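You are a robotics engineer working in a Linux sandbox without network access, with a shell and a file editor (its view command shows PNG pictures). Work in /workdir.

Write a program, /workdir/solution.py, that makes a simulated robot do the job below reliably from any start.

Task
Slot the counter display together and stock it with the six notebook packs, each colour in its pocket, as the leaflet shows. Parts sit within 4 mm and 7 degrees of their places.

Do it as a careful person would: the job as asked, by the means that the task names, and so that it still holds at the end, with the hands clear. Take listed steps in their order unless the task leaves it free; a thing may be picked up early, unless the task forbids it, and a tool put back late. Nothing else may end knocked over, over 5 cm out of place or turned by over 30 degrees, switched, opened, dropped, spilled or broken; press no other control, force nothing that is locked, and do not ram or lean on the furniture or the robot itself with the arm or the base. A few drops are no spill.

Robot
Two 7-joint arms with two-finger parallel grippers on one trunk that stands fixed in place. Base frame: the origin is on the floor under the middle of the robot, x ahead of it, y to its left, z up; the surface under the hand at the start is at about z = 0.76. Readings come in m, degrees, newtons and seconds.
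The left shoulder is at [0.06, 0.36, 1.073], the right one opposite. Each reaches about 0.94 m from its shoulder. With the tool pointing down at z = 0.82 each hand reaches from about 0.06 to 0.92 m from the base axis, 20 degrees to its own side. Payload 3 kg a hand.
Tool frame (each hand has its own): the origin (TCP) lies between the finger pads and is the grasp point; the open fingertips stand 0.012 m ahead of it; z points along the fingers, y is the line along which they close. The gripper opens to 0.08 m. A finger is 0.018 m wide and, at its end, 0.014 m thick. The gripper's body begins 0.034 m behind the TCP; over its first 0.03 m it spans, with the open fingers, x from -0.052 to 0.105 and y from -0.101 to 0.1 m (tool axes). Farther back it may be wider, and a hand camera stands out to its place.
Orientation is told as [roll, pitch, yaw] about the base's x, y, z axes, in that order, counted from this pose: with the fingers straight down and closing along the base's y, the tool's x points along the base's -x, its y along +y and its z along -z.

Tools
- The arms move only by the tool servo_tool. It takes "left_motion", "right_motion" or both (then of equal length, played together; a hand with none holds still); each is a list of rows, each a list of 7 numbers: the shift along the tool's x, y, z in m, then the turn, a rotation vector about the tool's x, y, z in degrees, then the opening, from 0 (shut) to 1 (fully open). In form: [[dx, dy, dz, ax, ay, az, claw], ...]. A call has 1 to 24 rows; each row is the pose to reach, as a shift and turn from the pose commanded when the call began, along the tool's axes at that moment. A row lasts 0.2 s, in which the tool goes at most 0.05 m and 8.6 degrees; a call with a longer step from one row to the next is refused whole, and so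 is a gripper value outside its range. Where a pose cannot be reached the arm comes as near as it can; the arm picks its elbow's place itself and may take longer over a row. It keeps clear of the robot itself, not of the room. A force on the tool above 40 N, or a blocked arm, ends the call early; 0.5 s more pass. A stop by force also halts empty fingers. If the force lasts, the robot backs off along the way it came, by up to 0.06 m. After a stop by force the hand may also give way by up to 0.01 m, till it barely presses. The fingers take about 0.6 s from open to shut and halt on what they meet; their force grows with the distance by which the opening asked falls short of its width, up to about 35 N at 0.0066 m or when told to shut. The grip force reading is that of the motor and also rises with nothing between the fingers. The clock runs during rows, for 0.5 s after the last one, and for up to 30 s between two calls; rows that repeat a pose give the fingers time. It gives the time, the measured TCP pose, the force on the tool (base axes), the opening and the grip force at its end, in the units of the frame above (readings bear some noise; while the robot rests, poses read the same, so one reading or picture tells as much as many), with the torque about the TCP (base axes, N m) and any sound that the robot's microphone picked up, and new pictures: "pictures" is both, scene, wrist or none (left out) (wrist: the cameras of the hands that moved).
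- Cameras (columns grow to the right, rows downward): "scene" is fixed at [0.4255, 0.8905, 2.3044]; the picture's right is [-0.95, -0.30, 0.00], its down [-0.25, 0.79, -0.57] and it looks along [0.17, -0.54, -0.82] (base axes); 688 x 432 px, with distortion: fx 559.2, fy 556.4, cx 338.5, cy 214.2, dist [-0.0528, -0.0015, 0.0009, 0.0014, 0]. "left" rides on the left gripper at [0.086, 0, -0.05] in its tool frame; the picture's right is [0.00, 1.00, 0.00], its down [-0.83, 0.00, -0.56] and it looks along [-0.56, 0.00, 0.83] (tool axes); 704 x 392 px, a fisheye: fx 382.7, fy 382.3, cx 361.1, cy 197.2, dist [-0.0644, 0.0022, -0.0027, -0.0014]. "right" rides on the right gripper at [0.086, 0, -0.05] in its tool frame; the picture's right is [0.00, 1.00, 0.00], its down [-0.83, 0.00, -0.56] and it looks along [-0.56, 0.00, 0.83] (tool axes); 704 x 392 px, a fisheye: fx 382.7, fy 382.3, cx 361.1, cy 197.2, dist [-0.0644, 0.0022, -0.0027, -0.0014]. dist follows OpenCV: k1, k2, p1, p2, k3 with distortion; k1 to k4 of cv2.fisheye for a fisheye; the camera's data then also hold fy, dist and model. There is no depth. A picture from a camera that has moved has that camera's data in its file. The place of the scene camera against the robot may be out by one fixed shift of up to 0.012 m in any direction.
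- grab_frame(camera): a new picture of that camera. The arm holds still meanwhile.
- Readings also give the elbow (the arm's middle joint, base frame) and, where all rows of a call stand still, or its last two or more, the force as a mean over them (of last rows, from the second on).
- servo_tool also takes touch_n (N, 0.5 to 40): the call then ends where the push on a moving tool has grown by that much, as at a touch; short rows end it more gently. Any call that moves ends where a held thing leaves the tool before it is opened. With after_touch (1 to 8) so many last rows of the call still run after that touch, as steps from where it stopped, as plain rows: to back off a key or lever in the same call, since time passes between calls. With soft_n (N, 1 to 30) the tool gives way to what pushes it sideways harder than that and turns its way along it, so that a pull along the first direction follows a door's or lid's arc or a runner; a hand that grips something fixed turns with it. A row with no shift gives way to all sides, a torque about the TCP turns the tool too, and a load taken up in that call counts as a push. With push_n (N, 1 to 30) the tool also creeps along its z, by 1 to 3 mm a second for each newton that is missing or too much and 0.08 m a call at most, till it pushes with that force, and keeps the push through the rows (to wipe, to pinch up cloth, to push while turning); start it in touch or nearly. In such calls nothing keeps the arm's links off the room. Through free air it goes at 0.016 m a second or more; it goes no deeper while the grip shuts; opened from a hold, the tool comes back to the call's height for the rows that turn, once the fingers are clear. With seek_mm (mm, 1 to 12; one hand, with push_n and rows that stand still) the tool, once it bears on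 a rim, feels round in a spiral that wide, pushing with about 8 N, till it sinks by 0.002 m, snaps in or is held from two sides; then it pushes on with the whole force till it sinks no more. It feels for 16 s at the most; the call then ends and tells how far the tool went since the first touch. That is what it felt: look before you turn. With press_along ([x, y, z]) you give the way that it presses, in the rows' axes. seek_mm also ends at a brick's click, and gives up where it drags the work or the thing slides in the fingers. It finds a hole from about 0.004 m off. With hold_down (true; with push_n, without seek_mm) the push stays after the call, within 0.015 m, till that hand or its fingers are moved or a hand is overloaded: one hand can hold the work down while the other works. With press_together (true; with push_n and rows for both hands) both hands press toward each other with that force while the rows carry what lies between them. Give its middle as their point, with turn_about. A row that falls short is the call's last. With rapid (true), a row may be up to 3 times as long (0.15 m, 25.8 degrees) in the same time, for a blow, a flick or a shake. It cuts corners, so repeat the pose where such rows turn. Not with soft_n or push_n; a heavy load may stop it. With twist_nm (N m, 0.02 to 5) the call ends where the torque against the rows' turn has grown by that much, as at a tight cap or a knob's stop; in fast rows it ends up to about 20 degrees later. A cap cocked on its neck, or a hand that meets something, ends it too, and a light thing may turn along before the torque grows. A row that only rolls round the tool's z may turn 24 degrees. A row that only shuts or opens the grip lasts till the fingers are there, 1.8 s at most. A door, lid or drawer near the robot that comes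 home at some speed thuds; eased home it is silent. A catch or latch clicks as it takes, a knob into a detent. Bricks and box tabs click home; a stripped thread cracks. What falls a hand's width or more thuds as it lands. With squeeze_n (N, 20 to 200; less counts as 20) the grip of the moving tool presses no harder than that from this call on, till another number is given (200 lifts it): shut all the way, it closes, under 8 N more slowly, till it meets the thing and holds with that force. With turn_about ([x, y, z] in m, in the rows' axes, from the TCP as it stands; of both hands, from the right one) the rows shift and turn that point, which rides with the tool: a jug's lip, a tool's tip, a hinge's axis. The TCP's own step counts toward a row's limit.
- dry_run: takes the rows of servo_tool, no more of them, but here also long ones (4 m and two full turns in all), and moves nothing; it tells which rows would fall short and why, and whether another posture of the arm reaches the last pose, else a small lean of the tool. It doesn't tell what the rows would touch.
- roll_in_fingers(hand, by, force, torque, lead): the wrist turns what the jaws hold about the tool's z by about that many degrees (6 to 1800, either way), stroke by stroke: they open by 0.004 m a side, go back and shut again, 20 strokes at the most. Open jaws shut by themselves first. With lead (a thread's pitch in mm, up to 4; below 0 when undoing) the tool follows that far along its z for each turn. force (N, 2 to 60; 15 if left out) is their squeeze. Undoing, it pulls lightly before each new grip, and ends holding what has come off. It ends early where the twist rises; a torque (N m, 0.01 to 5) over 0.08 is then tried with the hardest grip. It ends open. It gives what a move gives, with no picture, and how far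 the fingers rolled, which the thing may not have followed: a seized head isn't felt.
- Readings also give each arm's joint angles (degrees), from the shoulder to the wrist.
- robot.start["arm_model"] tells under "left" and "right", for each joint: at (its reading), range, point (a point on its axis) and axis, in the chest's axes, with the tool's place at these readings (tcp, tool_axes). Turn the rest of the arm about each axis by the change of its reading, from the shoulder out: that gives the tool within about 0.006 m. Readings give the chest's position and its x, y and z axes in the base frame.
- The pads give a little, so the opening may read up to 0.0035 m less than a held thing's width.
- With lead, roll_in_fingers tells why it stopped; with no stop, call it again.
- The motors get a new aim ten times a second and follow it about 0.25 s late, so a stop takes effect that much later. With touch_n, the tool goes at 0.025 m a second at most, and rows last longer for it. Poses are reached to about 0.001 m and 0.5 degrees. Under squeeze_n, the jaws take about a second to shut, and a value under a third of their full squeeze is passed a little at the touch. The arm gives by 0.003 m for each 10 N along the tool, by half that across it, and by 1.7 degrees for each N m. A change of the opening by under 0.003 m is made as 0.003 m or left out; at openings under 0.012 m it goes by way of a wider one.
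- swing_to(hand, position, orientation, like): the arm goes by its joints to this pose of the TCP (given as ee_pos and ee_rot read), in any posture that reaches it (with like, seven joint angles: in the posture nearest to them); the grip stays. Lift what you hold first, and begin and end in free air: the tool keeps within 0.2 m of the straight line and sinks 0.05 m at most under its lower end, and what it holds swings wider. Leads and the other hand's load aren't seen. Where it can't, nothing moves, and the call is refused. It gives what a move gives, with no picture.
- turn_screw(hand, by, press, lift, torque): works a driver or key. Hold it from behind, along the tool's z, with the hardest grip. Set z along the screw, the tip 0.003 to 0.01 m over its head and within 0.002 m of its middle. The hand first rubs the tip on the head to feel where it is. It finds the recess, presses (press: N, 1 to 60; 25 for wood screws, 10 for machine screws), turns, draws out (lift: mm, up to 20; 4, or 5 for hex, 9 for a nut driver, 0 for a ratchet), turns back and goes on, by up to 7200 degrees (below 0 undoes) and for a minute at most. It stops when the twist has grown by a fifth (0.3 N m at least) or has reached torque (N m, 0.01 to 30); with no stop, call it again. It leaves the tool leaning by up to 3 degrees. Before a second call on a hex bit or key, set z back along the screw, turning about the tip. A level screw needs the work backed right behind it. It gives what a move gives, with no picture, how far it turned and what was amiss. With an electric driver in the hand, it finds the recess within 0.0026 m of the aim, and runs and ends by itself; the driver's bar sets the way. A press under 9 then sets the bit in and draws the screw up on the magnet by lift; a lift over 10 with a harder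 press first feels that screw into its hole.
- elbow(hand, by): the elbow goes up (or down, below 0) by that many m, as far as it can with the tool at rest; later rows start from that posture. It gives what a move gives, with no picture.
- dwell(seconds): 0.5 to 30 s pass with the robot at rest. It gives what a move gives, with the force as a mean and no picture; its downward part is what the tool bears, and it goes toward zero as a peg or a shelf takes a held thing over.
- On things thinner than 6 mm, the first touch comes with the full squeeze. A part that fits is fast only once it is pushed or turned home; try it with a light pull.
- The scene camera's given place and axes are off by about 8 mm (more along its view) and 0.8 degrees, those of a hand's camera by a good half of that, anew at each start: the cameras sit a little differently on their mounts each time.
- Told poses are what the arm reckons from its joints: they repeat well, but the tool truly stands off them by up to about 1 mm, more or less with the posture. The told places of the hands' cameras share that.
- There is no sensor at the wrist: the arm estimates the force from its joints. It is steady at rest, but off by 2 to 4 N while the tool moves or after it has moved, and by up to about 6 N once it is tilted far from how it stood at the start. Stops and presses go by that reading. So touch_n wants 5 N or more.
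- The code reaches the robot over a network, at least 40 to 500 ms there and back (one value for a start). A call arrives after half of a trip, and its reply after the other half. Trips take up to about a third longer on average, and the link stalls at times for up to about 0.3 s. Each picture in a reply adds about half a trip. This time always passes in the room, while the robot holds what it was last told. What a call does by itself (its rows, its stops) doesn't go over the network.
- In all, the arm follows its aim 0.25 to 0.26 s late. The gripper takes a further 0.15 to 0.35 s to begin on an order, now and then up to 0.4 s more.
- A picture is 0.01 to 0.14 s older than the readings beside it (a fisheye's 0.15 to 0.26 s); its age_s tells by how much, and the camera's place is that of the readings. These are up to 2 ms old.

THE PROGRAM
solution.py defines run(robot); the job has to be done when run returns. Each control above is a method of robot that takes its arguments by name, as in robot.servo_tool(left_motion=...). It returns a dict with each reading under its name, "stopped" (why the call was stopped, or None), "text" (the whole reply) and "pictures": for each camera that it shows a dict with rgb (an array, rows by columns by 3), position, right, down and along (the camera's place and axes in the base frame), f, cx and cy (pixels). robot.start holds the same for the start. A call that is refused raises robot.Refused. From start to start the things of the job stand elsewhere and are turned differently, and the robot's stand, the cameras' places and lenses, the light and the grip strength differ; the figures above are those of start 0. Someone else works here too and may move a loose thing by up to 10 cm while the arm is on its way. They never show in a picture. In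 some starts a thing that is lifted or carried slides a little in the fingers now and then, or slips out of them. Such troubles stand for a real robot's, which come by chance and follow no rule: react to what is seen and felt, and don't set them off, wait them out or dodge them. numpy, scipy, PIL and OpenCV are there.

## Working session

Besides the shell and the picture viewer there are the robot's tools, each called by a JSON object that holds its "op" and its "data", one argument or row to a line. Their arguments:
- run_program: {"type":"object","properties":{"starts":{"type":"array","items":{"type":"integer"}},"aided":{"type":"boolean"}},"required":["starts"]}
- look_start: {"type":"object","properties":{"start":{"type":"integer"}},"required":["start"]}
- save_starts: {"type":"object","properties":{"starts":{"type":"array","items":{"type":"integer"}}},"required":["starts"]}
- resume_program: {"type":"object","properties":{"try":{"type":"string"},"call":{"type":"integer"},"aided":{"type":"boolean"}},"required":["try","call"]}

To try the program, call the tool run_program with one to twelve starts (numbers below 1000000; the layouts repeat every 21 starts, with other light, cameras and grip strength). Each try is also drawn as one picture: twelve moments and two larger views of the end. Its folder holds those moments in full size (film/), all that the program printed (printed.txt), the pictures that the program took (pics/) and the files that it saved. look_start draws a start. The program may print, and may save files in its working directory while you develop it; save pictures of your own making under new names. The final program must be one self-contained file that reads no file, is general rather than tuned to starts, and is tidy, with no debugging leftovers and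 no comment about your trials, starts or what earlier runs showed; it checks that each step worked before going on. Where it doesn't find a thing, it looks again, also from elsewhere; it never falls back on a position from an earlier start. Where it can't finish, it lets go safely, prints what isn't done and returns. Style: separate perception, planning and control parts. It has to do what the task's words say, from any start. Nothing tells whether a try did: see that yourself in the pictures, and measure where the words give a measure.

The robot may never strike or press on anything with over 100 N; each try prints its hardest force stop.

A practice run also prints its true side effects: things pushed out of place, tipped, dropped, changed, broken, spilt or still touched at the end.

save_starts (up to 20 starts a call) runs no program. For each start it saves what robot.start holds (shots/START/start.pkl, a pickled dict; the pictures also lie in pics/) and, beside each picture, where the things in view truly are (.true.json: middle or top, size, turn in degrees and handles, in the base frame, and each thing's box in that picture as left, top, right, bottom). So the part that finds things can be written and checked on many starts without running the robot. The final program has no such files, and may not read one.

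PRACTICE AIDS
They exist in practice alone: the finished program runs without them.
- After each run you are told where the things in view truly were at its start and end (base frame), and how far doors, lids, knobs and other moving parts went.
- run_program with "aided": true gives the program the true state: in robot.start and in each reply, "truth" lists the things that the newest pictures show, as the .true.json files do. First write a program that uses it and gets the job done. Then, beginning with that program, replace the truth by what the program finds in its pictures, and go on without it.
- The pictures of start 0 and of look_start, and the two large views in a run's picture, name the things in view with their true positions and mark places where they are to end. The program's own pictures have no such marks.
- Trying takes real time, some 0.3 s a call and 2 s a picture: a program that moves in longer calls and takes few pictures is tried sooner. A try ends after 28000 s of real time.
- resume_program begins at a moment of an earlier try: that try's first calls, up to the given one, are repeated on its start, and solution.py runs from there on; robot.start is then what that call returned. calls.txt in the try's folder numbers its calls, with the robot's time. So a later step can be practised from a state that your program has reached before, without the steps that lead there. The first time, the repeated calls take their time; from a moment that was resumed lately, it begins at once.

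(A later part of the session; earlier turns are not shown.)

```bash
cd /workdir && ls && wc -l src/*.py && ls runs | tail -20 && nproc && free -g
```

```text
build.py
dev
pics
runs
shots
solution.py
src
src_026
src_027
start0
v
   411 src/a_model.py
   447 src/b_perception.py
   251 src/bb_search.py
   168 src/bc_table.py
   606 src/c_planning.py
   132 src/d_control.py
   696 src/e_job.py
  2711 total
026_start0
026_start10
026_start11
026_start13
026_start14
026_start2
026_start3
026_start4
026_start5
026_start6
026_start7
026_start9
027_start15
027_start16
027_start18
027_start19
027_start20
027_start22
027_start28
027_start33
2
               total        used        free      shared  buff/cache   available
Mem:               3           0           3           0           0           3
Swap:              0           0           0
```

```bash
cd /workdir && cat src/a_model.py
```

```text
"""Builds the counter display and stocks it, step by step as its leaflet shows.

Parts of this file:
  MODEL       shapes of the kit, of its racks and of the hands; the leaflet's places
  PERCEPTION  finds those shapes in the hand cameras' pictures
  PLANNING    reach, clearance, routes, grasps and the building site
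  CONTROL     moves the arms and the fingers
  JOB         the leaflet's steps, each one checked before the next
"""
import copy
import functools
import itertools
from contextlib import suppress

import cv2
import numpy as np
from scipy.optimize import linear_sum_assignment
from scipy.spatial.transform import Rotation

# ======================================================================================
# MODEL
# A thing's frame: origin in the middle of its foot, x to the right, y to the back, z up.
# Lengths are in m and angles in degrees.
# ======================================================================================

TABLE_Z = 0.76
HANDS = ("left", "right")
EX, EY, EZ = np.eye(3)


def pose(position=(0, 0, 0), yaw=0.0, pitch=0.0, roll=0.0):
    matrix = np.eye(4)
    matrix[:3, :3] = Rotation.from_euler("xyz", [roll, pitch, yaw], degrees=True).as_matrix()
    matrix[:3, 3] = position
    return matrix


def step_pose(step):
    """The pose(s) of a shift and a rotation vector, given as six numbers."""
    step = np.asarray(step, float)
    matrix = np.zeros(step.shape[:-1] + (4, 4))
    matrix[..., :3, :3] = Rotation.from_rotvec(step[..., 3:], degrees=True).as_matrix()
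    matrix[..., :3, 3] = step[..., :3]
    matrix[..., 3, 3] = 1
    return matrix


def pose_step(matrix):
    return np.r_[matrix[:3, 3], Rotation.from_matrix(matrix[:3, :3]).as_rotvec(degrees=True)]


def inverse(matrix):
    result = np.eye(4)
    result[:3, :3] = matrix[:3, :3].T
    result[:3, 3] = -matrix[:3, :3].T @ matrix[:3, 3]
    return result


def rigid(matrix):
    """The pose, rid of the rounding errors that products of poses gather."""
    result, turn = matrix.copy(), matrix[:3, :3]
    result[:3, :3] = 1.5 * turn - 0.5 * turn @ turn.T @ turn
    return result


def apply(matrix, points):
    return np.asarray(points) @ matrix[:3, :3].T + matrix[:3, 3]


def raised(matrix, height):
    return pose((0, 0, height)) @ matrix


def blend(start, end, share):
    return start @ step_pose(pose_step(inverse(start) @ end) * share)


def gap_between(first, second):
    """Distance and angle between two poses."""
    step = pose_step(inverse(first) @ second)
    return np.linalg.norm(step[:3]), np.linalg.norm(step[3:])


def yaw_of(matrix):
    return np.degrees(np.arctan2(matrix[1, 0], matrix[0, 0]))


def wrap(angle, period=360.0):
    return (angle + period / 2) % period - period / 2


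def unit(vector):
    vector = np.asarray(vector, float)
    return vector / np.maximum(np.linalg.norm(vector, axis=-1, keepdims=True), 1e-12)


class Shape:
    """Boxes that fill a thing, and points along its edges with the two faces that meet there."""

    SPACING = 0.004

    def __init__(self):
        self.lows, self.highs = np.zeros((0, 3)), np.zeros((0, 3))
        self.edges = np.zeros((0, 6, 3))  # point, direction, then normal and breadth of each face
        self.lines = []                   # the two ends of each edge

    @property
    def size(self):
        return self.highs.max(0) - self.lows.min(0)

    @property
    def middle(self):
        return (self.highs.max(0) + self.lows.min(0)) / 2

    @property
    def corners(self):
        return np.array([corner for ends in zip(self.lows, self.highs) for corner in itertools.product(*zip(*ends))])

    def fill(self, low, high):
        self.lows, self.highs = np.vstack([self.lows, low]), np.vstack([self.highs, high])
        return self

    def edge(self, start, end, *faces):
        start, end = np.asarray(start, float), np.asarray(end, float)
        count = max(1, round(np.linalg.norm(end - start) / self.SPACING))
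        rows = np.tile([start, unit(end - start), *faces], (count, 1, 1))
        rows[:, 0] += np.outer((np.arange(count) + 0.5) / count, end - start)
        self.edges = np.concatenate([self.edges, rows])
        self.lines.append((start, end))

    def box(self, low, high, along=(0, 1, 2), foot=True):
        """A box with its edges along the given axes."""
        ends, size, axes = np.array([low, high], float), np.subtract(high, low), np.eye(3)
        for axis in along:
            a, b = [i for i in range(3) if i != axis]
            for i, j in itertools.product((0, 1), repeat=2):
                if b == 2 and j == 0 and not foot:
                    continue
                start = ends[0].copy()
                start[a], start[b] = ends[i, a], ends[j, b]
                out_a, out_b = axes[a] * (2 * i - 1), axes[b] * (2 * j - 1)
                self.edge(start, start + axes[axis] * size[axis],
                          out_a, -out_b * size[b], out_b, -out_a * size[a])
        return self.fill(low, high)

    def block(self, x, y, top, bottom=0.0, at=(0, 0), **options):
        return self.box([at[0] - x / 2, at[1] - y / 2, bottom],
                        [at[0] + x / 2, at[1] + y / 2, top], **options)

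    def recess(self, at, x, y, top, depth):
        """The rim of a slot or hole in a top face."""
        for out, half, run in ((EX, x / 2, EY * y / 2), (EY, y / 2, EX * x / 2)):
            for side in (-1, 1):
                middle = np.array([*at, top]) + side * half * out
                self.edge(middle - run, middle + run, EZ, side * out * 0.015, -side * out, -EZ * depth)

    def plate(self, outline, thickness):
        """A flat part in the x-z plane; the outline runs anticlockwise."""
        corners = np.array([[x, 0, z] for x, z in outline])
        sides = np.roll(corners, -1, 0) - corners
        outs, half = unit(np.cross(EY, sides)), EY * thickness / 2
        for i, (corner, side, out) in enumerate(zip(corners, sides, outs)):
            if np.linalg.norm(side) > 0.003:
                for face in (-1, 1):
                    self.edge(corner + face * half, corner + side + face * half,
                              face * EY, -out * 0.02, out, -face * 2 * half)
            if unit(sides[i - 1]) @ out > 0.3:
                self.edge(corner - half, corner + half, out, side, outs[i - 1], -sides[i - 1])
        return self


PLATE = 0.004                                   # thickness of panels and boards
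PLINTH_TOP, SLOT_DEPTH = 0.026, 0.018
SLOT_X, SLOT_Y = (-0.11, 0.0, 0.11), -0.0105
HOLE_X, HOLE_Y = (-0.055, 0.055), 0.0745
NOTCH_AT = (-0.0567, -0.0189, 0.0189, 0.0567)   # along a panel, from its low end
NOTCH_ENTRY = 0.0265                            # how high a board is when it enters the notches
BOARD_HEIGHT = {"price board": 0.045, "low board": 0.075, "high board": 0.105, "tall board": 0.135}
POST_SIDE, POST_LENGTH, POST_SLOT = 0.014, 0.2555, 0.025
PACK_THICKNESS = 0.029
RACK_FLOOR = 0.006


def plinth_shape():
    shape = Shape().block(0.27, 0.193, PLINTH_TOP)
    for x in SLOT_X:
        shape.recess((x, SLOT_Y), 0.0046, 0.1412, PLINTH_TOP, SLOT_DEPTH)
    for x in HOLE_X:
        shape.recess((x, HOLE_Y), 0.0148, 0.0148, PLINTH_TOP, SLOT_DEPTH)
    return shape


def panel_shape():
    shape, flat, notch, bevel, t = Shape(), 0.0133, 0.0024, 0.0018, PLATE / 2
    outline = [(-0.07, bevel), (-0.07 + bevel, 0), (0.07 - bevel, 0), (0.07, bevel)]
    for at, height in reversed(list(zip(NOTCH_AT, BOARD_HEIGHT.values()))):
        top = height + SLOT_DEPTH
        outline += [(at + flat, top), (at + notch + bevel, top), (at + notch, top - bevel),
                    (at + notch, top - 0.028), (at - notch, top - 0.028), (at - notch, top - bevel),
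                    (at - notch - bevel, top), (at - flat, top)]
        shape.fill([at - flat, -t, 0], [at - notch, t, top])
        shape.fill([at - notch, -t, 0], [at + notch, t, top - 0.028])
        shape.fill([at + notch, -t, 0], [at + flat, t, top])
        if at < NOTCH_AT[-1]:
            shape.fill([at + flat, -t, 0], [at + flat + 0.0056, t, top + 0.007])
            shape.fill([at + flat + 0.0056, -t, 0], [at + flat + 0.0112, t, top + 0.022])
    return shape.plate(outline, PLATE)


def board_shape(height, slots=SLOT_X):
    shape, slot, bevel, t, deep = Shape(), 0.0024, 0.0018, PLATE / 2, height - 0.0275
    outline, left = [(-0.125, height), (-0.125, 0)], -0.125
    for x in slots:
        outline += [(x - slot - bevel, 0), (x - slot, bevel), (x - slot, deep),
                    (x + slot, deep), (x + slot, bevel), (x + slot + bevel, 0)]
        shape.fill([left, -t, 0], [x - slot, t, height])
        shape.fill([x - slot, -t, deep], [x + slot, t, height])
        left = x + slot
    shape.fill([left, -t, 0], [0.125, t, height])
    return shape.plate(outline + [(0.125, 0), (0.125, height)], PLATE)


def post_shape():
    """Its slot runs along its y."""
    half, slot, bevel, top, floor = POST_SIDE / 2, 0.0024, 0.0012, POST_LENGTH, POST_LENGTH - POST_SLOT
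    side = [(half, 0), (half, top), (slot + bevel, top), (slot, top - bevel), (slot, floor)]
    shape = Shape().plate(side + [(-x, z) for x, z in reversed(side)], POST_SIDE)
    shape.fill([-half, -half, 0], [half, half, floor])
    return shape.fill([-half, -half, floor], [-slot, half, top]).fill([slot, -half, floor], [half, half, top])


def pack_shape():
    tray = Shape().block(0.1, 0.03, 0.034)
    return tray.block(0.09, PACK_THICKNESS, 0.147, 0.034, foot=False)


def board_rack_shape():
    shape = Shape().block(0.2, 0.297, RACK_FLOOR, along=(1,))
    for row, side in itertools.product(range(8), (-1, 1)):
        shape.block(0.2, 0.006, 0.022, RACK_FLOOR, (0, -0.14 + 0.04 * row + side * 0.0055), foot=False)
    return shape


def pack_rack_shape():
    shape = Shape().block(0.252, 0.166, RACK_FLOOR, along=(1,))
    for y, side in itertools.product((-0.06, 0, 0.06), (-1, 1)):
        shape.block(0.252, 0.006, 0.026, RACK_FLOOR, (0, y + side * 0.02), foot=False)
    return shape


SHAPES = {
    "plinth": plinth_shape(),
    "panel": panel_shape(),
    **{name: board_shape(height) for name, height in BOARD_HEIGHT.items()},
    "header": board_shape(0.075, ()),
    "low riser": Shape().block(0.101, 0.03, 0.03),
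    "tall riser": Shape().block(0.101, 0.03, 0.06),
    "pack": pack_shape(),
    "post": post_shape(),
    "board rack": board_rack_shape(),
    "pack rack": pack_rack_shape(),
    "post stand": Shape().block(0.15, 0.06, 0.005, foot=False).block(0.15, 0.04, 0.0335, 0.005, foot=False),
}

# Colours as (red - green, blue - green) over the sum, after balancing on the table.
COLOURS = {
    "white": (0.0, -0.01), "wood": (0.11, -0.11), "yellow": (0.12, -0.38), "navy": (-0.10, 0.30),
    "red": (0.52, 0.0), "pink": (0.28, 0.12), "purple": (0.32, 0.23), "blue": (-0.28, 0.29),
    "green": (-0.42, -0.33), "orange": (0.30, -0.29),
}
PRINTED = {"header": 0.0, "price board": -0.125}    # from where on their fronts bear red words
KIND_COLOUR = {"panel": "navy", "header": "yellow", "pack": "white", **dict.fromkeys(BOARD_HEIGHT, "white")}

# The leaflet's pockets, by rows from the front, each as (left, right).
POCKETS = (("blue", "orange"), ("red", "green"), ("pink", "purple"))
POCKET_FLOOR = (0.0, 0.03, 0.06)
# No finger fits into a pocket beside a part, so these are let go from up to this high over its floor.
POCKETED = {"low riser": 0.103, "tall riser": 0.123, "pack": 0.014}

# What the racks hold, and where.
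BOARD_RACK = [(kind, pose((-0.009 * (kind == "panel"), -0.14 + 0.04 * row, RACK_FLOOR)))
              for row, kind in enumerate(("price board", "header", "low board", "high board",
                                          "panel", "panel", "panel", "tall board"))]
PACK_RACK = [("pack", pose((x, y, RACK_FLOOR))) for y in (-0.06, 0, 0.06) for x in (-0.065, 0.065)]
POST_STAND = [("post", pose((x, 0, 0.004), yaw=90)) for x in (-0.04, 0.04)]
MOST_LEAN = {"board rack": 4.2, "post stand": 1.4}      # of the parts that stand loosely in them


def panel_place(x):
    return pose((x, SLOT_Y, PLINTH_TOP - SLOT_DEPTH), yaw=90)


def board_place(kind):
    return pose((0, SLOT_Y + NOTCH_AT[list(BOARD_HEIGHT).index(kind)], PLINTH_TOP))


def pocket_place(row, side, height=0.0):
    y = SLOT_Y + (NOTCH_AT[row] + NOTCH_AT[row + 1]) / 2
    return pose(((-0.055, 0.055)[side], y, PLINTH_TOP + height))


def post_place(x):
    return pose((x, HOLE_Y, PLINTH_TOP - SLOT_DEPTH), yaw=90)


HEADER_PLACE = pose((0, HOLE_Y, PLINTH_TOP - SLOT_DEPTH + POST_LENGTH - POST_SLOT))


class Step:
    """One of the leaflet's steps: the name of a part and its place on the plinth, later the part itself."""

    def __init__(self, name, place):
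        self.name, self.place, self.part = name, place, None


def leaflet():
    steps = [Step("panel", panel_place(x)) for x in SLOT_X]
    steps += [Step(kind, board_place(kind)) for kind in BOARD_HEIGHT]
    steps += [Step(kind, pocket_place(row, side)) for row, kind in ((1, "low riser"), (2, "tall riser"))
              for side in (0, 1)]
    steps += [Step(f"{colour} pack", pocket_place(row, side, POCKET_FLOOR[row]))
              for row, colours in enumerate(POCKETS) for side, colour in enumerate(colours)]
    return steps + [Step("post", post_place(x)) for x in HOLE_X] + [Step("header", HEADER_PLACE)]


class Body:
    """A thing in the room, where it is believed to be."""

    def __init__(self, kind, place, shape=None):
        self.kind, self.pose = kind, place
        self.shape = shape or SHAPES[kind]
        self.colour = KIND_COLOUR.get(kind, "wood")
        self.name = kind
        self.snags = []                 # grips that did not work
        self.homes = []                 # poses that it may fall into

    @property
    def middle(self):
        return apply(self.pose, self.shape.middle)


TABLE = Body("table", pose((0, 0, TABLE_Z)), Shape().fill([0.3, -1.5, -0.1], [1.5, 1.5, 0]))


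def half_turns(shape):
    """The turns that bring a shape's bounding box onto itself."""
    middle = pose(shape.middle)
    rolls = range(0, 360, 90 if abs(shape.size[1] - shape.size[2]) < 1e-6 else 180)
    return [middle @ pose(yaw=yaw, roll=roll) @ inverse(middle) for roll in rolls for yaw in (0, 180)]


def same_outline(shape):
    """The turns that bring a shape onto itself."""
    corners = shape.corners
    return [turn for turn in half_turns(shape)
            if np.abs(apply(turn, corners)[:, None] - corners).max(2).min(1).max() < 0.0005]


def laid_flat(body):
    """The body's pose with a face flat on the table, if it is close to that."""
    up = body.pose[:3, np.argmax(np.abs(body.pose[2, :3]))]
    up = up * np.sign(up[2])
    middle = pose(body.middle)
    place = middle @ step_pose([0, 0, 0, *np.degrees(np.cross(up, EZ))]) @ inverse(middle) @ body.pose
    height = apply(place, body.shape.corners)[:, 2].min() - TABLE_Z
    return raised(place, -height) if up[2] > np.cos(np.radians(4)) and abs(height) < 0.003 else None


def loaded(kind, contents=()):
    """A thing that stands on the table, followed by the things that it holds."""
    return [Body(kind, np.eye(4)), *(Body(part, place) for part, place in contents)]


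def move_bodies(bodies, motion):
    for body in bodies:
        body.pose = rigid(motion @ body.pose)


def place_bodies(bodies, place):
    """Puts the first body at the place, and takes the others along."""
    move_bodies(bodies, place @ inverse(bodies[0].pose))


FULL_OPENING, FINGER_TIP = 0.08, 0.012


def finger_shape(opening):
    shape = Shape()
    for side in (-1, 1):
        for x, inner, outer, z0, z1 in ((0.009, 0, 0.017, 0.003, FINGER_TIP),
                                        (0.0095, 0, 0.021, -0.009, 0.003),
                                        (0.0105, 0.002, 0.0265, -0.034, -0.009)):
            y0, y1 = sorted((side * (opening / 2 + inner), side * (opening / 2 + outer)))
            shape.fill([-x, y0, z0], [x, y1, z1])
    return shape


PALM = (Shape()
        .fill([-0.021, -0.102, -0.05], [0.021, 0.102, -0.034])
        .fill([-0.032, -0.104, -0.105], [0.032, 0.104, -0.05])
        .fill([-0.053, -0.04, -0.075], [-0.028, 0.04, -0.034])
        .fill([0.03, -0.015, -0.1], [0.07, 0.015, -0.055])
        .fill([0.065, -0.025, -0.075], [0.106, 0.025, -0.034])
        .fill([-0.05, -0.05, -0.28], [0.05, 0.05, -0.105]))


FOREARM_END = Shape().fill([-0.055, -0.06, -0.2], [0.055, 0.06, 0.1])


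def hand_bodies(tool, opening):
    return [Body("fingers", tool, finger_shape(opening)), Body("palm", tool, PALM)]
```

```bash
cd /workdir && cat build.py && cat dev/ev.sh dev/L.sh
```

```text
#!/usr/bin/env python3
"""build.py final | build.py [key=value ...] [state=runs/.../state_xxx.pkl]"""
import sys, glob, base64, zlib, re
src = ''.join(open(f).read() for f in sorted(glob.glob('/workdir/src/[a-e]*_*.py')))
if sys.argv[1:] != ['final']:
    cfg = {}; exp = ''
    for a in sys.argv[1:]:
        k, v = a.split('=')
        if k == 'state':
            cfg['state'] = base64.b64encode(zlib.compress(open(v, 'rb').read())).decode()
            cfg['call'] = int(re.search(r'state_(\d+)', v).group(1)); cfg['skip'] = re.search(r'state_\d+_(survey|bring_plinth|calibrate|fit|lost)', v).group(1).replace('lost', 'fit'); print('resume at call', cfg['call'])
        elif k == 'exp': exp = open(v).read()
        else: cfg[k] = eval(v)
    src += open('/workdir/dev/tail.py').read().replace('__HOOKS__', open('/workdir/dev/hooks.py').read()).replace('__CFG__', repr(cfg)) + exp
compile(src, 'solution.py', 'exec')
open('/workdir/solution.py', 'w').write(src)
print(len(src.splitlines()), 'lines')
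# usage: ev.sh RUNPREFIX [width]  -> notable events of each start
for d in /workdir/runs/$1_*; do echo "## $(basename $d)"; grep -E "RECOVER|SLIP|FAIL|EXC|Error|Trouble:|limit|again|False|nudge|end;|DEV|GAVE|LOST|FOUND" $d/log.txt | sed 's/  */ /g; s/servo_tool //; s/the commanded pose is now the measured one//' | cut -c1-${2:-170}; done
# usage: L.sh RUN START from to [width]
awk -v a=$3 -v b=$4 '{n=substr($0,2,4)+0} n>=a && n<=b' /workdir/runs/$1_start$2/log.txt | sed 's/  */ /g; s/servo_tool //; s/touch_n/t/; s/(the readings are from after the stop)//' | cut -c1-${5:-200}
```

```bash
cd /workdir && cat src/b_perception.py
```

```text
# ======================================================================================
# PERCEPTION
# ======================================================================================

WORK_AREA = ((0.33, 1.08), (-0.68, 0.68))

# How a thing on the table is first spotted: a colour, the heights at which it shows, its blur,
# where on the thing it is, the thing's possible turns, and how far off the spot may be.
ANY_TURN, HALF_TURN, FACING = range(0, 360, 30), range(0, 180, 30), range(-150, -29, 30)
CLUES = {
    "plinth": ("wood", [0.026], 0.045, (0, 0), ANY_TURN, 0.045),
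    "board rack": ("navy", [0.09, 0.12], 0.025, (0, 0.06), FACING, 0.06),
    "pack rack": ("cover", [0.1, 0.13], 0.05, (0, 0), FACING, 0.07),
    "post stand": ("wood", [0.15, 0.18, 0.21, 0.24], 0.004, (0.04, 0), ANY_TURN, 0.025),
    "low riser": ("wood", [0.025], 0.012, (0, 0), HALF_TURN, 0.03),
    "tall riser": ("wood", [0.045], 0.012, (0, 0), HALF_TURN, 0.03),
}


def spread_out(image, blur):
    size = 2 * int(blur) + 1
    return cv2.GaussianBlur(cv2.dilate(image, np.ones((size, size))), (0, 0), blur * 0.7)


def direction_bins(normals):
    """Which of a view's edge maps goes with each direction across an edge."""
    return np.rint(np.arctan2(normals[..., 1], normals[..., 0]) * (View.BINS / np.pi)).astype(np.int32) % View.BINS


class View:
    """One picture of a hand's fisheye camera, with that camera's place."""

    BINS = 8

    def __init__(self, picture, hand, mount, tools, openings):
        self.hand, self.rgb = hand, np.asarray(picture["rgb"])
        axes = np.array([picture["right"], picture["down"], picture["along"]], float).T
        self.told = np.eye(4)
        self.told[:3, :3] = Rotation.from_matrix(axes).as_matrix()
        self.told[:3, 3] = picture["position"]
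        self.pose = self.told @ mount
        self.focus = np.array([picture["f"], picture.get("fy", picture["f"])], np.float32)
        self.centre = np.array([picture["cx"], picture["cy"]], np.float32)
        self.dist = [float(k) for k in picture["dist"][:4]]
        self.limit = np.array(self.rgb.shape[1::-1]) - 1
        self.hands = [body for h in HANDS for body in hand_bodies(tools[h], openings[h])
                      if h != hand or body.kind == "fingers"]
        self.image = np.sqrt(cv2.GaussianBlur(self.rgb.astype(np.float32), (0, 0), 0.7) + 12) * 20
        self.maps = {}

    def project(self, points):
        return self.project_local(apply(inverse(self.pose), points))

    def project_local(self, local):
        radius = np.hypot(local[..., 0], local[..., 1]) + 1e-9
        angle = np.minimum(np.arctan2(radius, local[..., 2]), 1.4)
        a, (k1, k2, k3, k4) = angle * angle, self.dist
        scale = angle * (1 + a * (k1 + a * (k2 + a * (k3 + a * k4)))) / radius
        return local[..., :2] * scale[..., None] * self.focus + self.centre

    def shows(self, pixels, border=5):
        inside = np.all((pixels >= border) & (pixels <= self.limit - border), axis=-1)
        return inside & (np.linalg.norm(pixels - self.centre, axis=-1) < 0.97 * self.focus[0])

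    def read(self, image, pixels, *layer):
        """The image's values at the nearest pixels. Maps of bytes stand for values from 0 to 1."""
        at = np.clip(pixels + 0.5, 0, self.limit).astype(np.int32)
        values = image[(*layer, at[..., 1], at[..., 0])]
        return values * np.float32(1 / 255) if image.dtype == np.uint8 else values

    def chroma(self):
        if "chroma" not in self.maps:
            smooth = cv2.GaussianBlur(self.rgb.astype(np.float32), (0, 0), 1.0) + 2
            sample = smooth[::6, ::6].reshape(-1, 3)
            tint = np.abs(sample / sample.mean(1, keepdims=True) - 1).max(1)
            grey = sample[(tint < 0.13) & (sample[:, 1] > 70)]
            white = np.median(grey, 0) if len(grey) > 100 else np.array([175.0, 180.0, 172.0])
            red, green, blue = cv2.split(smooth / white.astype(np.float32))
            total = red + green + blue
            self.maps["chroma"] = ((red - green) / total, (blue - green) / total, total / 3)
        return self.maps["chroma"]

    def colour_map(self, colour, blur=0.0):
        """How much each pixel has that colour, from 0 to 1."""
        if (colour, blur) not in self.maps:
            if blur:
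                result = cv2.GaussianBlur(self.colour_map(colour), (0, 0), blur)
            else:
                a, b, light = self.chroma()
                if colour == "cover":
                    result = np.max([self.colour_map(c) for row in POCKETS for c in row], axis=0)
                else:
                    a0, b0 = COLOURS[colour]
                    width = 0.045 + 0.2 * np.hypot(a0, b0)
                    result = 1 / (1 + (((a - a0) ** 2 + (b - b0) ** 2) / np.float32(width ** 2)) ** 3)
                    floor = {"white": 0.3, "wood": 0.12}.get(colour, 0.04)
                    result = (255 * result * np.clip(light / floor - 0.5, 0, 1)).astype(np.uint8)
                result[[0, -1]], result[:, [0, -1]] = 0, 0
            self.maps[colour, blur] = result
        return self.maps[colour, blur]

    def edge_maps(self, blur=0.0):
        """For each direction across an edge, how much of such an edge each pixel shows."""
        if ("edges", blur) not in self.maps:
            if blur:
                result = [spread_out(layer, blur) for layer in self.edge_maps()]
            else:
                gx, gy = (cv2.Sobel(self.image, cv2.CV_32F, *d, scale=0.125) for d in ((1, 0), (0, 1)))
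                xx, xy, yy = (cv2.GaussianBlur((p * q).sum(2), (0, 0), 0.7)
                              for p, q in ((gx, gx), (gx, gy), (gy, gy)))
                result = []
                for angle in np.arange(self.BINS) * 2 * np.pi / self.BINS:
                    across = (xx - yy) * np.float32(np.cos(angle)) + xy * np.float32(2 * np.sin(angle))
                    across = np.sqrt(np.maximum(across - 0.4 * (xx + yy), 0))
                    result.append((255 * across / (across + 5)).astype(np.uint8))
            result = np.array(result)
            result[:, [0, -1]], result[:, :, [0, -1]] = 0, 0
            self.maps["edges", blur] = result
        return self.maps["edges", blur]


def free_share(eye, points, body, margin):
    """How much of the way from the eye to each point is free of the body, grown by the margin."""
    to_local = inverse(body.pose)
    start = apply(to_local, eye)
    ray = apply(to_local, points) - start
    ray = 1 / np.where(np.abs(ray) < 1e-9, 1e-9, ray)

    def entry(lows, highs, rays):
        one, two = (lows - margin - start) * rays[:, None], (highs + margin - start) * rays[:, None]
        enter, leave = np.minimum(one, two).max(2), np.maximum(one, two).min(2)
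        return np.where((enter < leave) & (enter < 1) & (leave > 0), enter, 1).min(1)

    lows, highs = body.shape.lows, body.shape.highs
    shares = entry(lows.min(0)[None], highs.max(0)[None], ray)
    crossing = shares < 1
    if len(lows) > 1 and crossing.any():
        shares[crossing] = entry(lows, highs, ray[crossing])
    return shares


def hidden(eye, points, body, margin):
    return free_share(eye, points, body, margin) < 1


def in_sight(view, points, others, own=None):
    keep = view.shows(view.project(points))
    for body in [*view.hands, *others]:
        if keep.any():
            margin = -0.0003 if body is own else 0.002 if body in view.hands else 0.0007
            keep[keep] = ~hidden(view.pose[:3, 3], points[keep], body, margin)
    return keep


class Outline:
    """The points on a body's edges that a view should show."""

    def __init__(self, view, body, scene, most=400):
        self.view, self.body = view, body
        edges = body.shape.edges
        eye = apply(inverse(body.pose), view.pose[:3, 3])
        facing = np.einsum("nkj,nj->nk", edges[:, (2, 4)], eye - edges[:, 0]) > 0
        edges, facing = edges[facing.any(1)], facing[facing.any(1)]
        keep = in_sight(view, apply(body.pose, edges[:, 0]), {*scene, body}, body)
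        edges, facing = edges[keep], facing[keep]
        pixels, along, *across = (view.project(apply(body.pose, edges[:, 0] + offset)) for offset in
                                  (0, edges[:, 1] * 1e-3, edges[:, 3] * 0.1, edges[:, 5] * 0.1))
        normals = unit(along - pixels)[:, ::-1] * (1, -1)
        breadth = np.stack([((p - pixels) * normals).sum(1) * 10 for p in across], 1)
        rim = ~facing.all(1)
        inward = np.where(facing[:, 0], breadth[:, 0], breadth[:, 1])
        normals[inward > 0] *= -1
        keep = (rim | (np.abs(breadth).min(1) > 3.5)) & (np.linalg.norm(along - pixels, axis=1) > 0.25)
        keep = np.flatnonzero(keep)
        if len(keep) > most:
            keep = keep[np.linspace(0, len(keep) - 1, most).astype(int)]
        self.local, self.directions = edges[keep, 0], edges[keep, 1]
        self.normals, self.rim = normals[keep], rim[keep]

    def __len__(self):
        return len(self.local)

    @property
    def points(self):
        return apply(self.body.pose, self.local)

    def match(self, reach):
        """Looks across the edge for it: the pixels found, and how clear each is."""
        view, normals = self.view, self.normals
        pixels = view.project(self.points)
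        offsets = np.arange(-reach - 1, reach + 1.01, 0.5)
        line = pixels[:, None] + offsets[:, None] * normals[:, None]
        profile = 0
        for side in (-1.5, 0, 1.5):
            at = (line + side * normals[:, None, ::-1] * (1, -1)).astype(np.float32)
            profile = profile + cv2.remap(view.image, at[..., 0], at[..., 1], cv2.INTER_CUBIC,
                                          borderMode=cv2.BORDER_REPLICATE) / 3
        slope = np.linalg.norm(profile[:, 2:] - profile[:, :-2], axis=2)
        before, at, after = slope[:, :-2], slope[:, 1:-1], slope[:, 2:]
        offsets, line = offsets[2:-2], line[:, 2:-2]
        merit = np.where((at >= before) & (at > after), at / (at + 10), 0)
        merit = merit * np.exp(-(offsets / reach) ** 2)
        if self.body.colour != "white":
            colour, out = view.colour_map(self.body.colour), 2 * normals[:, None]
            contrast = view.read(colour, line - out) - view.read(colour, line + out)
            merit = merit * np.where(self.rim[:, None], 1 + 0.8 * contrast, 1)
        pick = np.arange(len(self)), merit.argmax(1)
        bend = np.minimum(before[pick] - 2 * at[pick] + after[pick], -1e-6)
        offset = offsets[pick[1]] + np.clip(0.25 * (before[pick] - after[pick]) / bend, -0.5, 0.5)
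        clear = np.where(merit[pick] > 0, np.clip((at[pick] - 2.5) / 7, 0, 1), 0)
        return pixels + offset[:, None] * normals, clear

    def edginess(self, pixels, blur=0.0):
        """How much of an edge that runs the expected way the picture shows at those pixels."""
        return self.view.read(self.view.edge_maps(blur), pixels, direction_bins(self.normals))

    def borne_out(self):
        found, _ = self.match(2.5)
        miss = np.linalg.norm(found - self.view.project(self.points), axis=1)
        return (miss < 1.3) & (self.edginess(found) > 0.25)


def outlines(views, bodies, scene, most=400):
    found = (Outline(view, body, scene, most) for view in views for body in bodies)
    return [outline for outline in found if len(outline)]


def support(views, bodies, scene):
    """The share of the expected edge points that the pictures bear out."""
    good = total = 0
    for outline in outlines(views, bodies, scene):
        good, total = good + outline.borne_out().sum(), total + len(outline)
    return good / (total + 5)


def search(views, bodies, scene, frame, spans, budget=4000, finest=1.5):
    """Moves the bodies as one, within +-spans along and about the frame's axes, to where
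    edges and colours fit best. Returns the score of that fit."""
    lines = outlines(views, bodies, scene, max(30, 240 // len(bodies)))
    if sum(map(len, lines)) < 10:
        return 0.0
    spans, to_frame = np.asarray(spans, float), inverse(frame)
    axes = np.flatnonzero(spans)

    def pixels_of(line, steps):
        to_camera = (inverse(line.view.pose) @ frame @ step_pose(steps) @ to_frame).astype(np.float32)
        local = line.points.astype(np.float32) @ to_camera[:, :3, :3].transpose(0, 2, 1)
        return line.view.project_local(local + to_camera[:, None, :3, 3])

    def score(steps, grain):
        total, blur = np.zeros(len(steps)), grain / 2 if grain > 2 else 0.0
        for line in lines:
            view, pixels = line.view, pixels_of(line, steps)
            total += line.edginess(pixels, blur).sum(1)
            if line.body.colour != "white" or line.body.kind == "pack":
                name = "cover" if line.body.kind == "pack" else line.body.colour
                colour, out = view.colour_map(name, blur), max(2, 0.7 * grain) * line.normals[line.rim]
                inside = view.read(colour, pixels[:, line.rim] - out)
                outside = view.read(colour, pixels[:, line.rim] + out)
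                total += (inside - 0.7 * outside).sum(1) * (0.3 if name == "cover" else 0.8)
        return total / (sum(map(len, lines)) + 15)

    probe = np.vstack([np.zeros(6), np.diag(spans * 0.01)[axes]])
    moved = np.concatenate([((p[1:] - p[0]) * line.normals).sum(2) for line in lines
                            for p in [pixels_of(line, probe)]], axis=1)
    range_px = np.percentile(np.abs(moved), 85, axis=1) * 100
    grain = finest
    while np.prod(2 * np.ceil(range_px / grain) + 1) > budget:
        grain *= 2
    counts = np.maximum(np.ceil(range_px / grain), 1).astype(int)
    stride = spans[axes] / counts

    def grid(ranges):
        steps = np.zeros((int(np.prod([len(r) for r in ranges])), 6))
        steps[:, axes] = np.array(list(itertools.product(*ranges))) * stride
        return steps

    steps = grid([range(-n, n + 1) for n in counts])
    while True:
        scores = score(steps, grain)
        best = np.argsort(-scores)[:24]
        if grain <= finest:
            break
        grain, stride = grain / 2, stride / 2
        steps = (steps[best, None] + grid([(-1, 0, 1)] * len(axes))).reshape(-1, 6)
        steps = np.unique(steps.round(7), axis=0)
    move_bodies(bodies, frame @ step_pose(steps[best[0]]) @ to_frame)
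    return float(scores[best[0]])


class Freedom:
    """Six unknowns of a fit: bodies move together in a frame, or views each in their own.
    The spread says how far along and about each axis they are expected to move."""

    def __init__(self, members, spread, frame=None):
        self.members, self.frame, self.moved = list(members), frame, np.zeros(6)
        self.spread = np.maximum(np.asarray(spread, float), [1e-6] * 3 + [1e-4] * 3)

    def slopes(self, line, points, gradient):
        """How the points' distances across their edges change with the six unknowns."""
        if line.body in self.members:
            frame, sign = self.frame, 1
        elif line.view in self.members:
            frame, sign = line.view.pose, -1
        else:
            return np.zeros((len(points), 6))
        turning = np.cross(points - frame[:3, 3], gradient) * np.pi / 180
        return sign * np.hstack([gradient @ frame[:3, :3], turning @ frame[:3, :3]])

    def move(self, step):
        self.moved += step
        if self.frame is None:
            for view in self.members:
                view.pose = view.pose @ step_pose(step)
        else:
            move_bodies(self.members, self.frame @ step_pose(step) @ inverse(self.frame))
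            self.frame = rigid(self.frame @ step_pose(step))


def refine(views, bodies, scene, freedoms, reaches=(4, 2.5, 2)):
    """Robust least squares on the distances between expected and seen edges.
    Returns the spread that is left in each freedom's unknowns."""
    spread = np.concatenate([freedom.spread for freedom in freedoms])
    normal = np.eye(len(spread))
    for reach in reaches:
        lines = outlines(views, bodies, scene)
        matches = [line.match(reach) for line in lines]
        for _ in range(3):
            normal = np.eye(len(spread))
            pull = -np.concatenate([freedom.moved for freedom in freedoms]) / spread
            for line, (found, clear) in zip(lines, matches):
                points = line.points
                pixels = line.view.project(points + np.vstack([np.zeros(3), np.eye(3) * 1e-5])[:, None])
                gradient = ((pixels[1:] - pixels[0]) * line.normals).sum(2).T * 1e5
                miss = ((found - pixels[0]) * line.normals).sum(1)
                slopes = np.hstack([f.slopes(line, points, gradient) for f in freedoms]) * spread
                weight = clear / (1 + (miss / (0.3 * reach)) ** 2)
                normal += slopes.T @ (slopes * weight[:, None])
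                pull += slopes.T @ (weight * miss)
            step = np.linalg.solve(normal, pull) * spread
            for freedom, part in zip(freedoms, step.reshape(-1, 6)):
                freedom.move(part)
    return (np.sqrt(np.diag(np.linalg.inv(normal))) * spread).reshape(-1, 6)


def fit_near(views, part, beside, scene, frame, spans, freedoms):
    """Refines a part, with the bodies beside it, from where it should be and from the best place
    within the spans. The second has to fit clearly better. Returns the support of the chosen fit."""
    movable = [part, *beside, *views]
    start, fits = [thing.pose for thing in movable], []
    for searching in (False, True):
        for thing, place in zip(movable, start):
            thing.pose = place
        if searching:
            search(views, [part], scene, frame, spans, budget=2500)
        refine(views, [part, *beside], scene, freedoms())
        fits.append((support(views, [part], scene) + 0.06 * (not searching), [thing.pose for thing in movable]))
    fit, places = max(fits, key=lambda result: result[0])
    for thing, place in zip(movable, places):
        thing.pose = place
    return fit


def on_table(bodies, shift=0.02, turn=10.0):
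    """The freedom of bodies that stand on the table with the first of them."""
    return Freedom(bodies, [shift, shift, 0, 0, 0, turn], pose(bodies[0].middle))


def unsteady(views, shift=0.0005, turn=0.1):
    """The freedoms of cameras that truly stand a little off their told places."""
    return [Freedom([view], [shift] * 3 + [turn] * 3) for view in views]


def colour_peaks(views, colour, heights, blur, scene, most):
    """Places on the table over which the views show that colour at those heights."""
    cell = 0.005
    x, y = np.meshgrid(np.arange(*WORK_AREA[0], cell), np.arange(*WORK_AREA[1], cell), indexing="ij")
    total, count = np.zeros(x.size), np.zeros(x.size)
    for view, height in itertools.product(views, heights):
        points = np.stack([x.ravel(), y.ravel(), np.full(x.size, TABLE_Z + height)], -1)
        seen = in_sight(view, points, [])
        shown = seen * view.read(view.colour_map(colour), view.project(points))
        lit = np.flatnonzero(shown > 0.1)
        beyond = view.pose[:3, 3] + 1.5 * unit(points[lit] - view.pose[:3, 3])
        for body in scene:
            explained = lit[hidden(view.pose[:3, 3], beyond, body, 0.004)]
            seen[explained], shown[explained] = False, 0
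        total, count = total + shown, count + seen
    level = total / np.maximum(count, 0.5 + len(heights) / 2)
    level = cv2.GaussianBlur(level.reshape(x.shape), (0, 0), blur / cell)
    peaks = []
    while len(peaks) < most and level.max() > 0.12:
        at = np.unravel_index(level.argmax(), level.shape)
        peaks.append(np.array([x[at], y[at], TABLE_Z]))
        level[np.hypot(x - x[at], y - y[at]) < 0.02 + 2 * blur] = 0
    return peaks


def hunt(views, bodies, scene, starts, shift, turn):
    """Tries the first body, with the others on it, near each start pose and leaves it at the best."""
    def search_from(start, spans, **options):
        place_bodies(bodies, start)
        return search(views, bodies, [*scene, *bodies], start, spans, **options), bodies[0].pose

    found = [search_from(start, [shift, shift, 0, 0, 0, turn], budget=600, finest=5.0) for start in starts]
    found.sort(key=lambda result: -result[0])
    found = [search_from(start, [0.01, 0.01, 0, 0, 0, 5], budget=600) for _, start in found[:5]]
    if not found:
        return 0.0
    score, best = max(found, key=lambda result: result[0])
    place_bodies(bodies, best)
    refine(views, bodies, [*scene, *bodies], [on_table(bodies), *unsteady(views, 0.001, 0.2)])
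    return score


def find(views, bodies, scene):
    """Looks for a thing that stands on the table, with what it holds, by its colour and then by
    its edges. Tells how well it fits."""
    colour, heights, blur, offset, yaws, shift = CLUES[bodies[0].kind]
    peaks = colour_peaks(views, colour, heights, blur, scene, 3)
    starts = [pose(peak, yaw) @ pose(-np.array([*offset, 0])) for peak in peaks for yaw in yaws]
    return hunt(views, bodies, scene, starts, shift, 15)


def find_loose(views, kinds, scene):
    """The best fitting loose thing of one of these kinds that is not yet part of the scene."""
    found = [(find(views, [body], scene), body) for body in (Body(kind, np.eye(4)) for kind in sorted(kinds))]
    found = [(score, body) for score, body in found if support(views, [body], scene) > 0.55]
    return max(found, key=lambda result: result[0])[1] if found else None


def pack_colours(views, packs, scene):
    """The colour of each pack's front cover; each colour is given once."""
    names = [name for row in POCKETS for name in row]
    cover = np.array([[x, -0.0152, z] for x in np.linspace(-0.03, 0.035, 9) for z in np.linspace(0.05, 0.138, 12)])
    misfit = np.ones((len(packs), len(names)))
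    for row, pack in enumerate(packs):
        points, tints = apply(pack.pose, cover), []
        for view in views:
            pixels = view.project(points[in_sight(view, points, scene, pack)])
            tints.extend(np.transpose([view.read(channel, pixels) for channel in view.chroma()[:2]]))
        if tints:
            misfit[row] = np.linalg.norm(np.median(tints, 0) - [COLOURS[name] for name in names], axis=1)
    _, columns = linear_sum_assignment(misfit ** 2)
    return [names[column] for column in columns]
```

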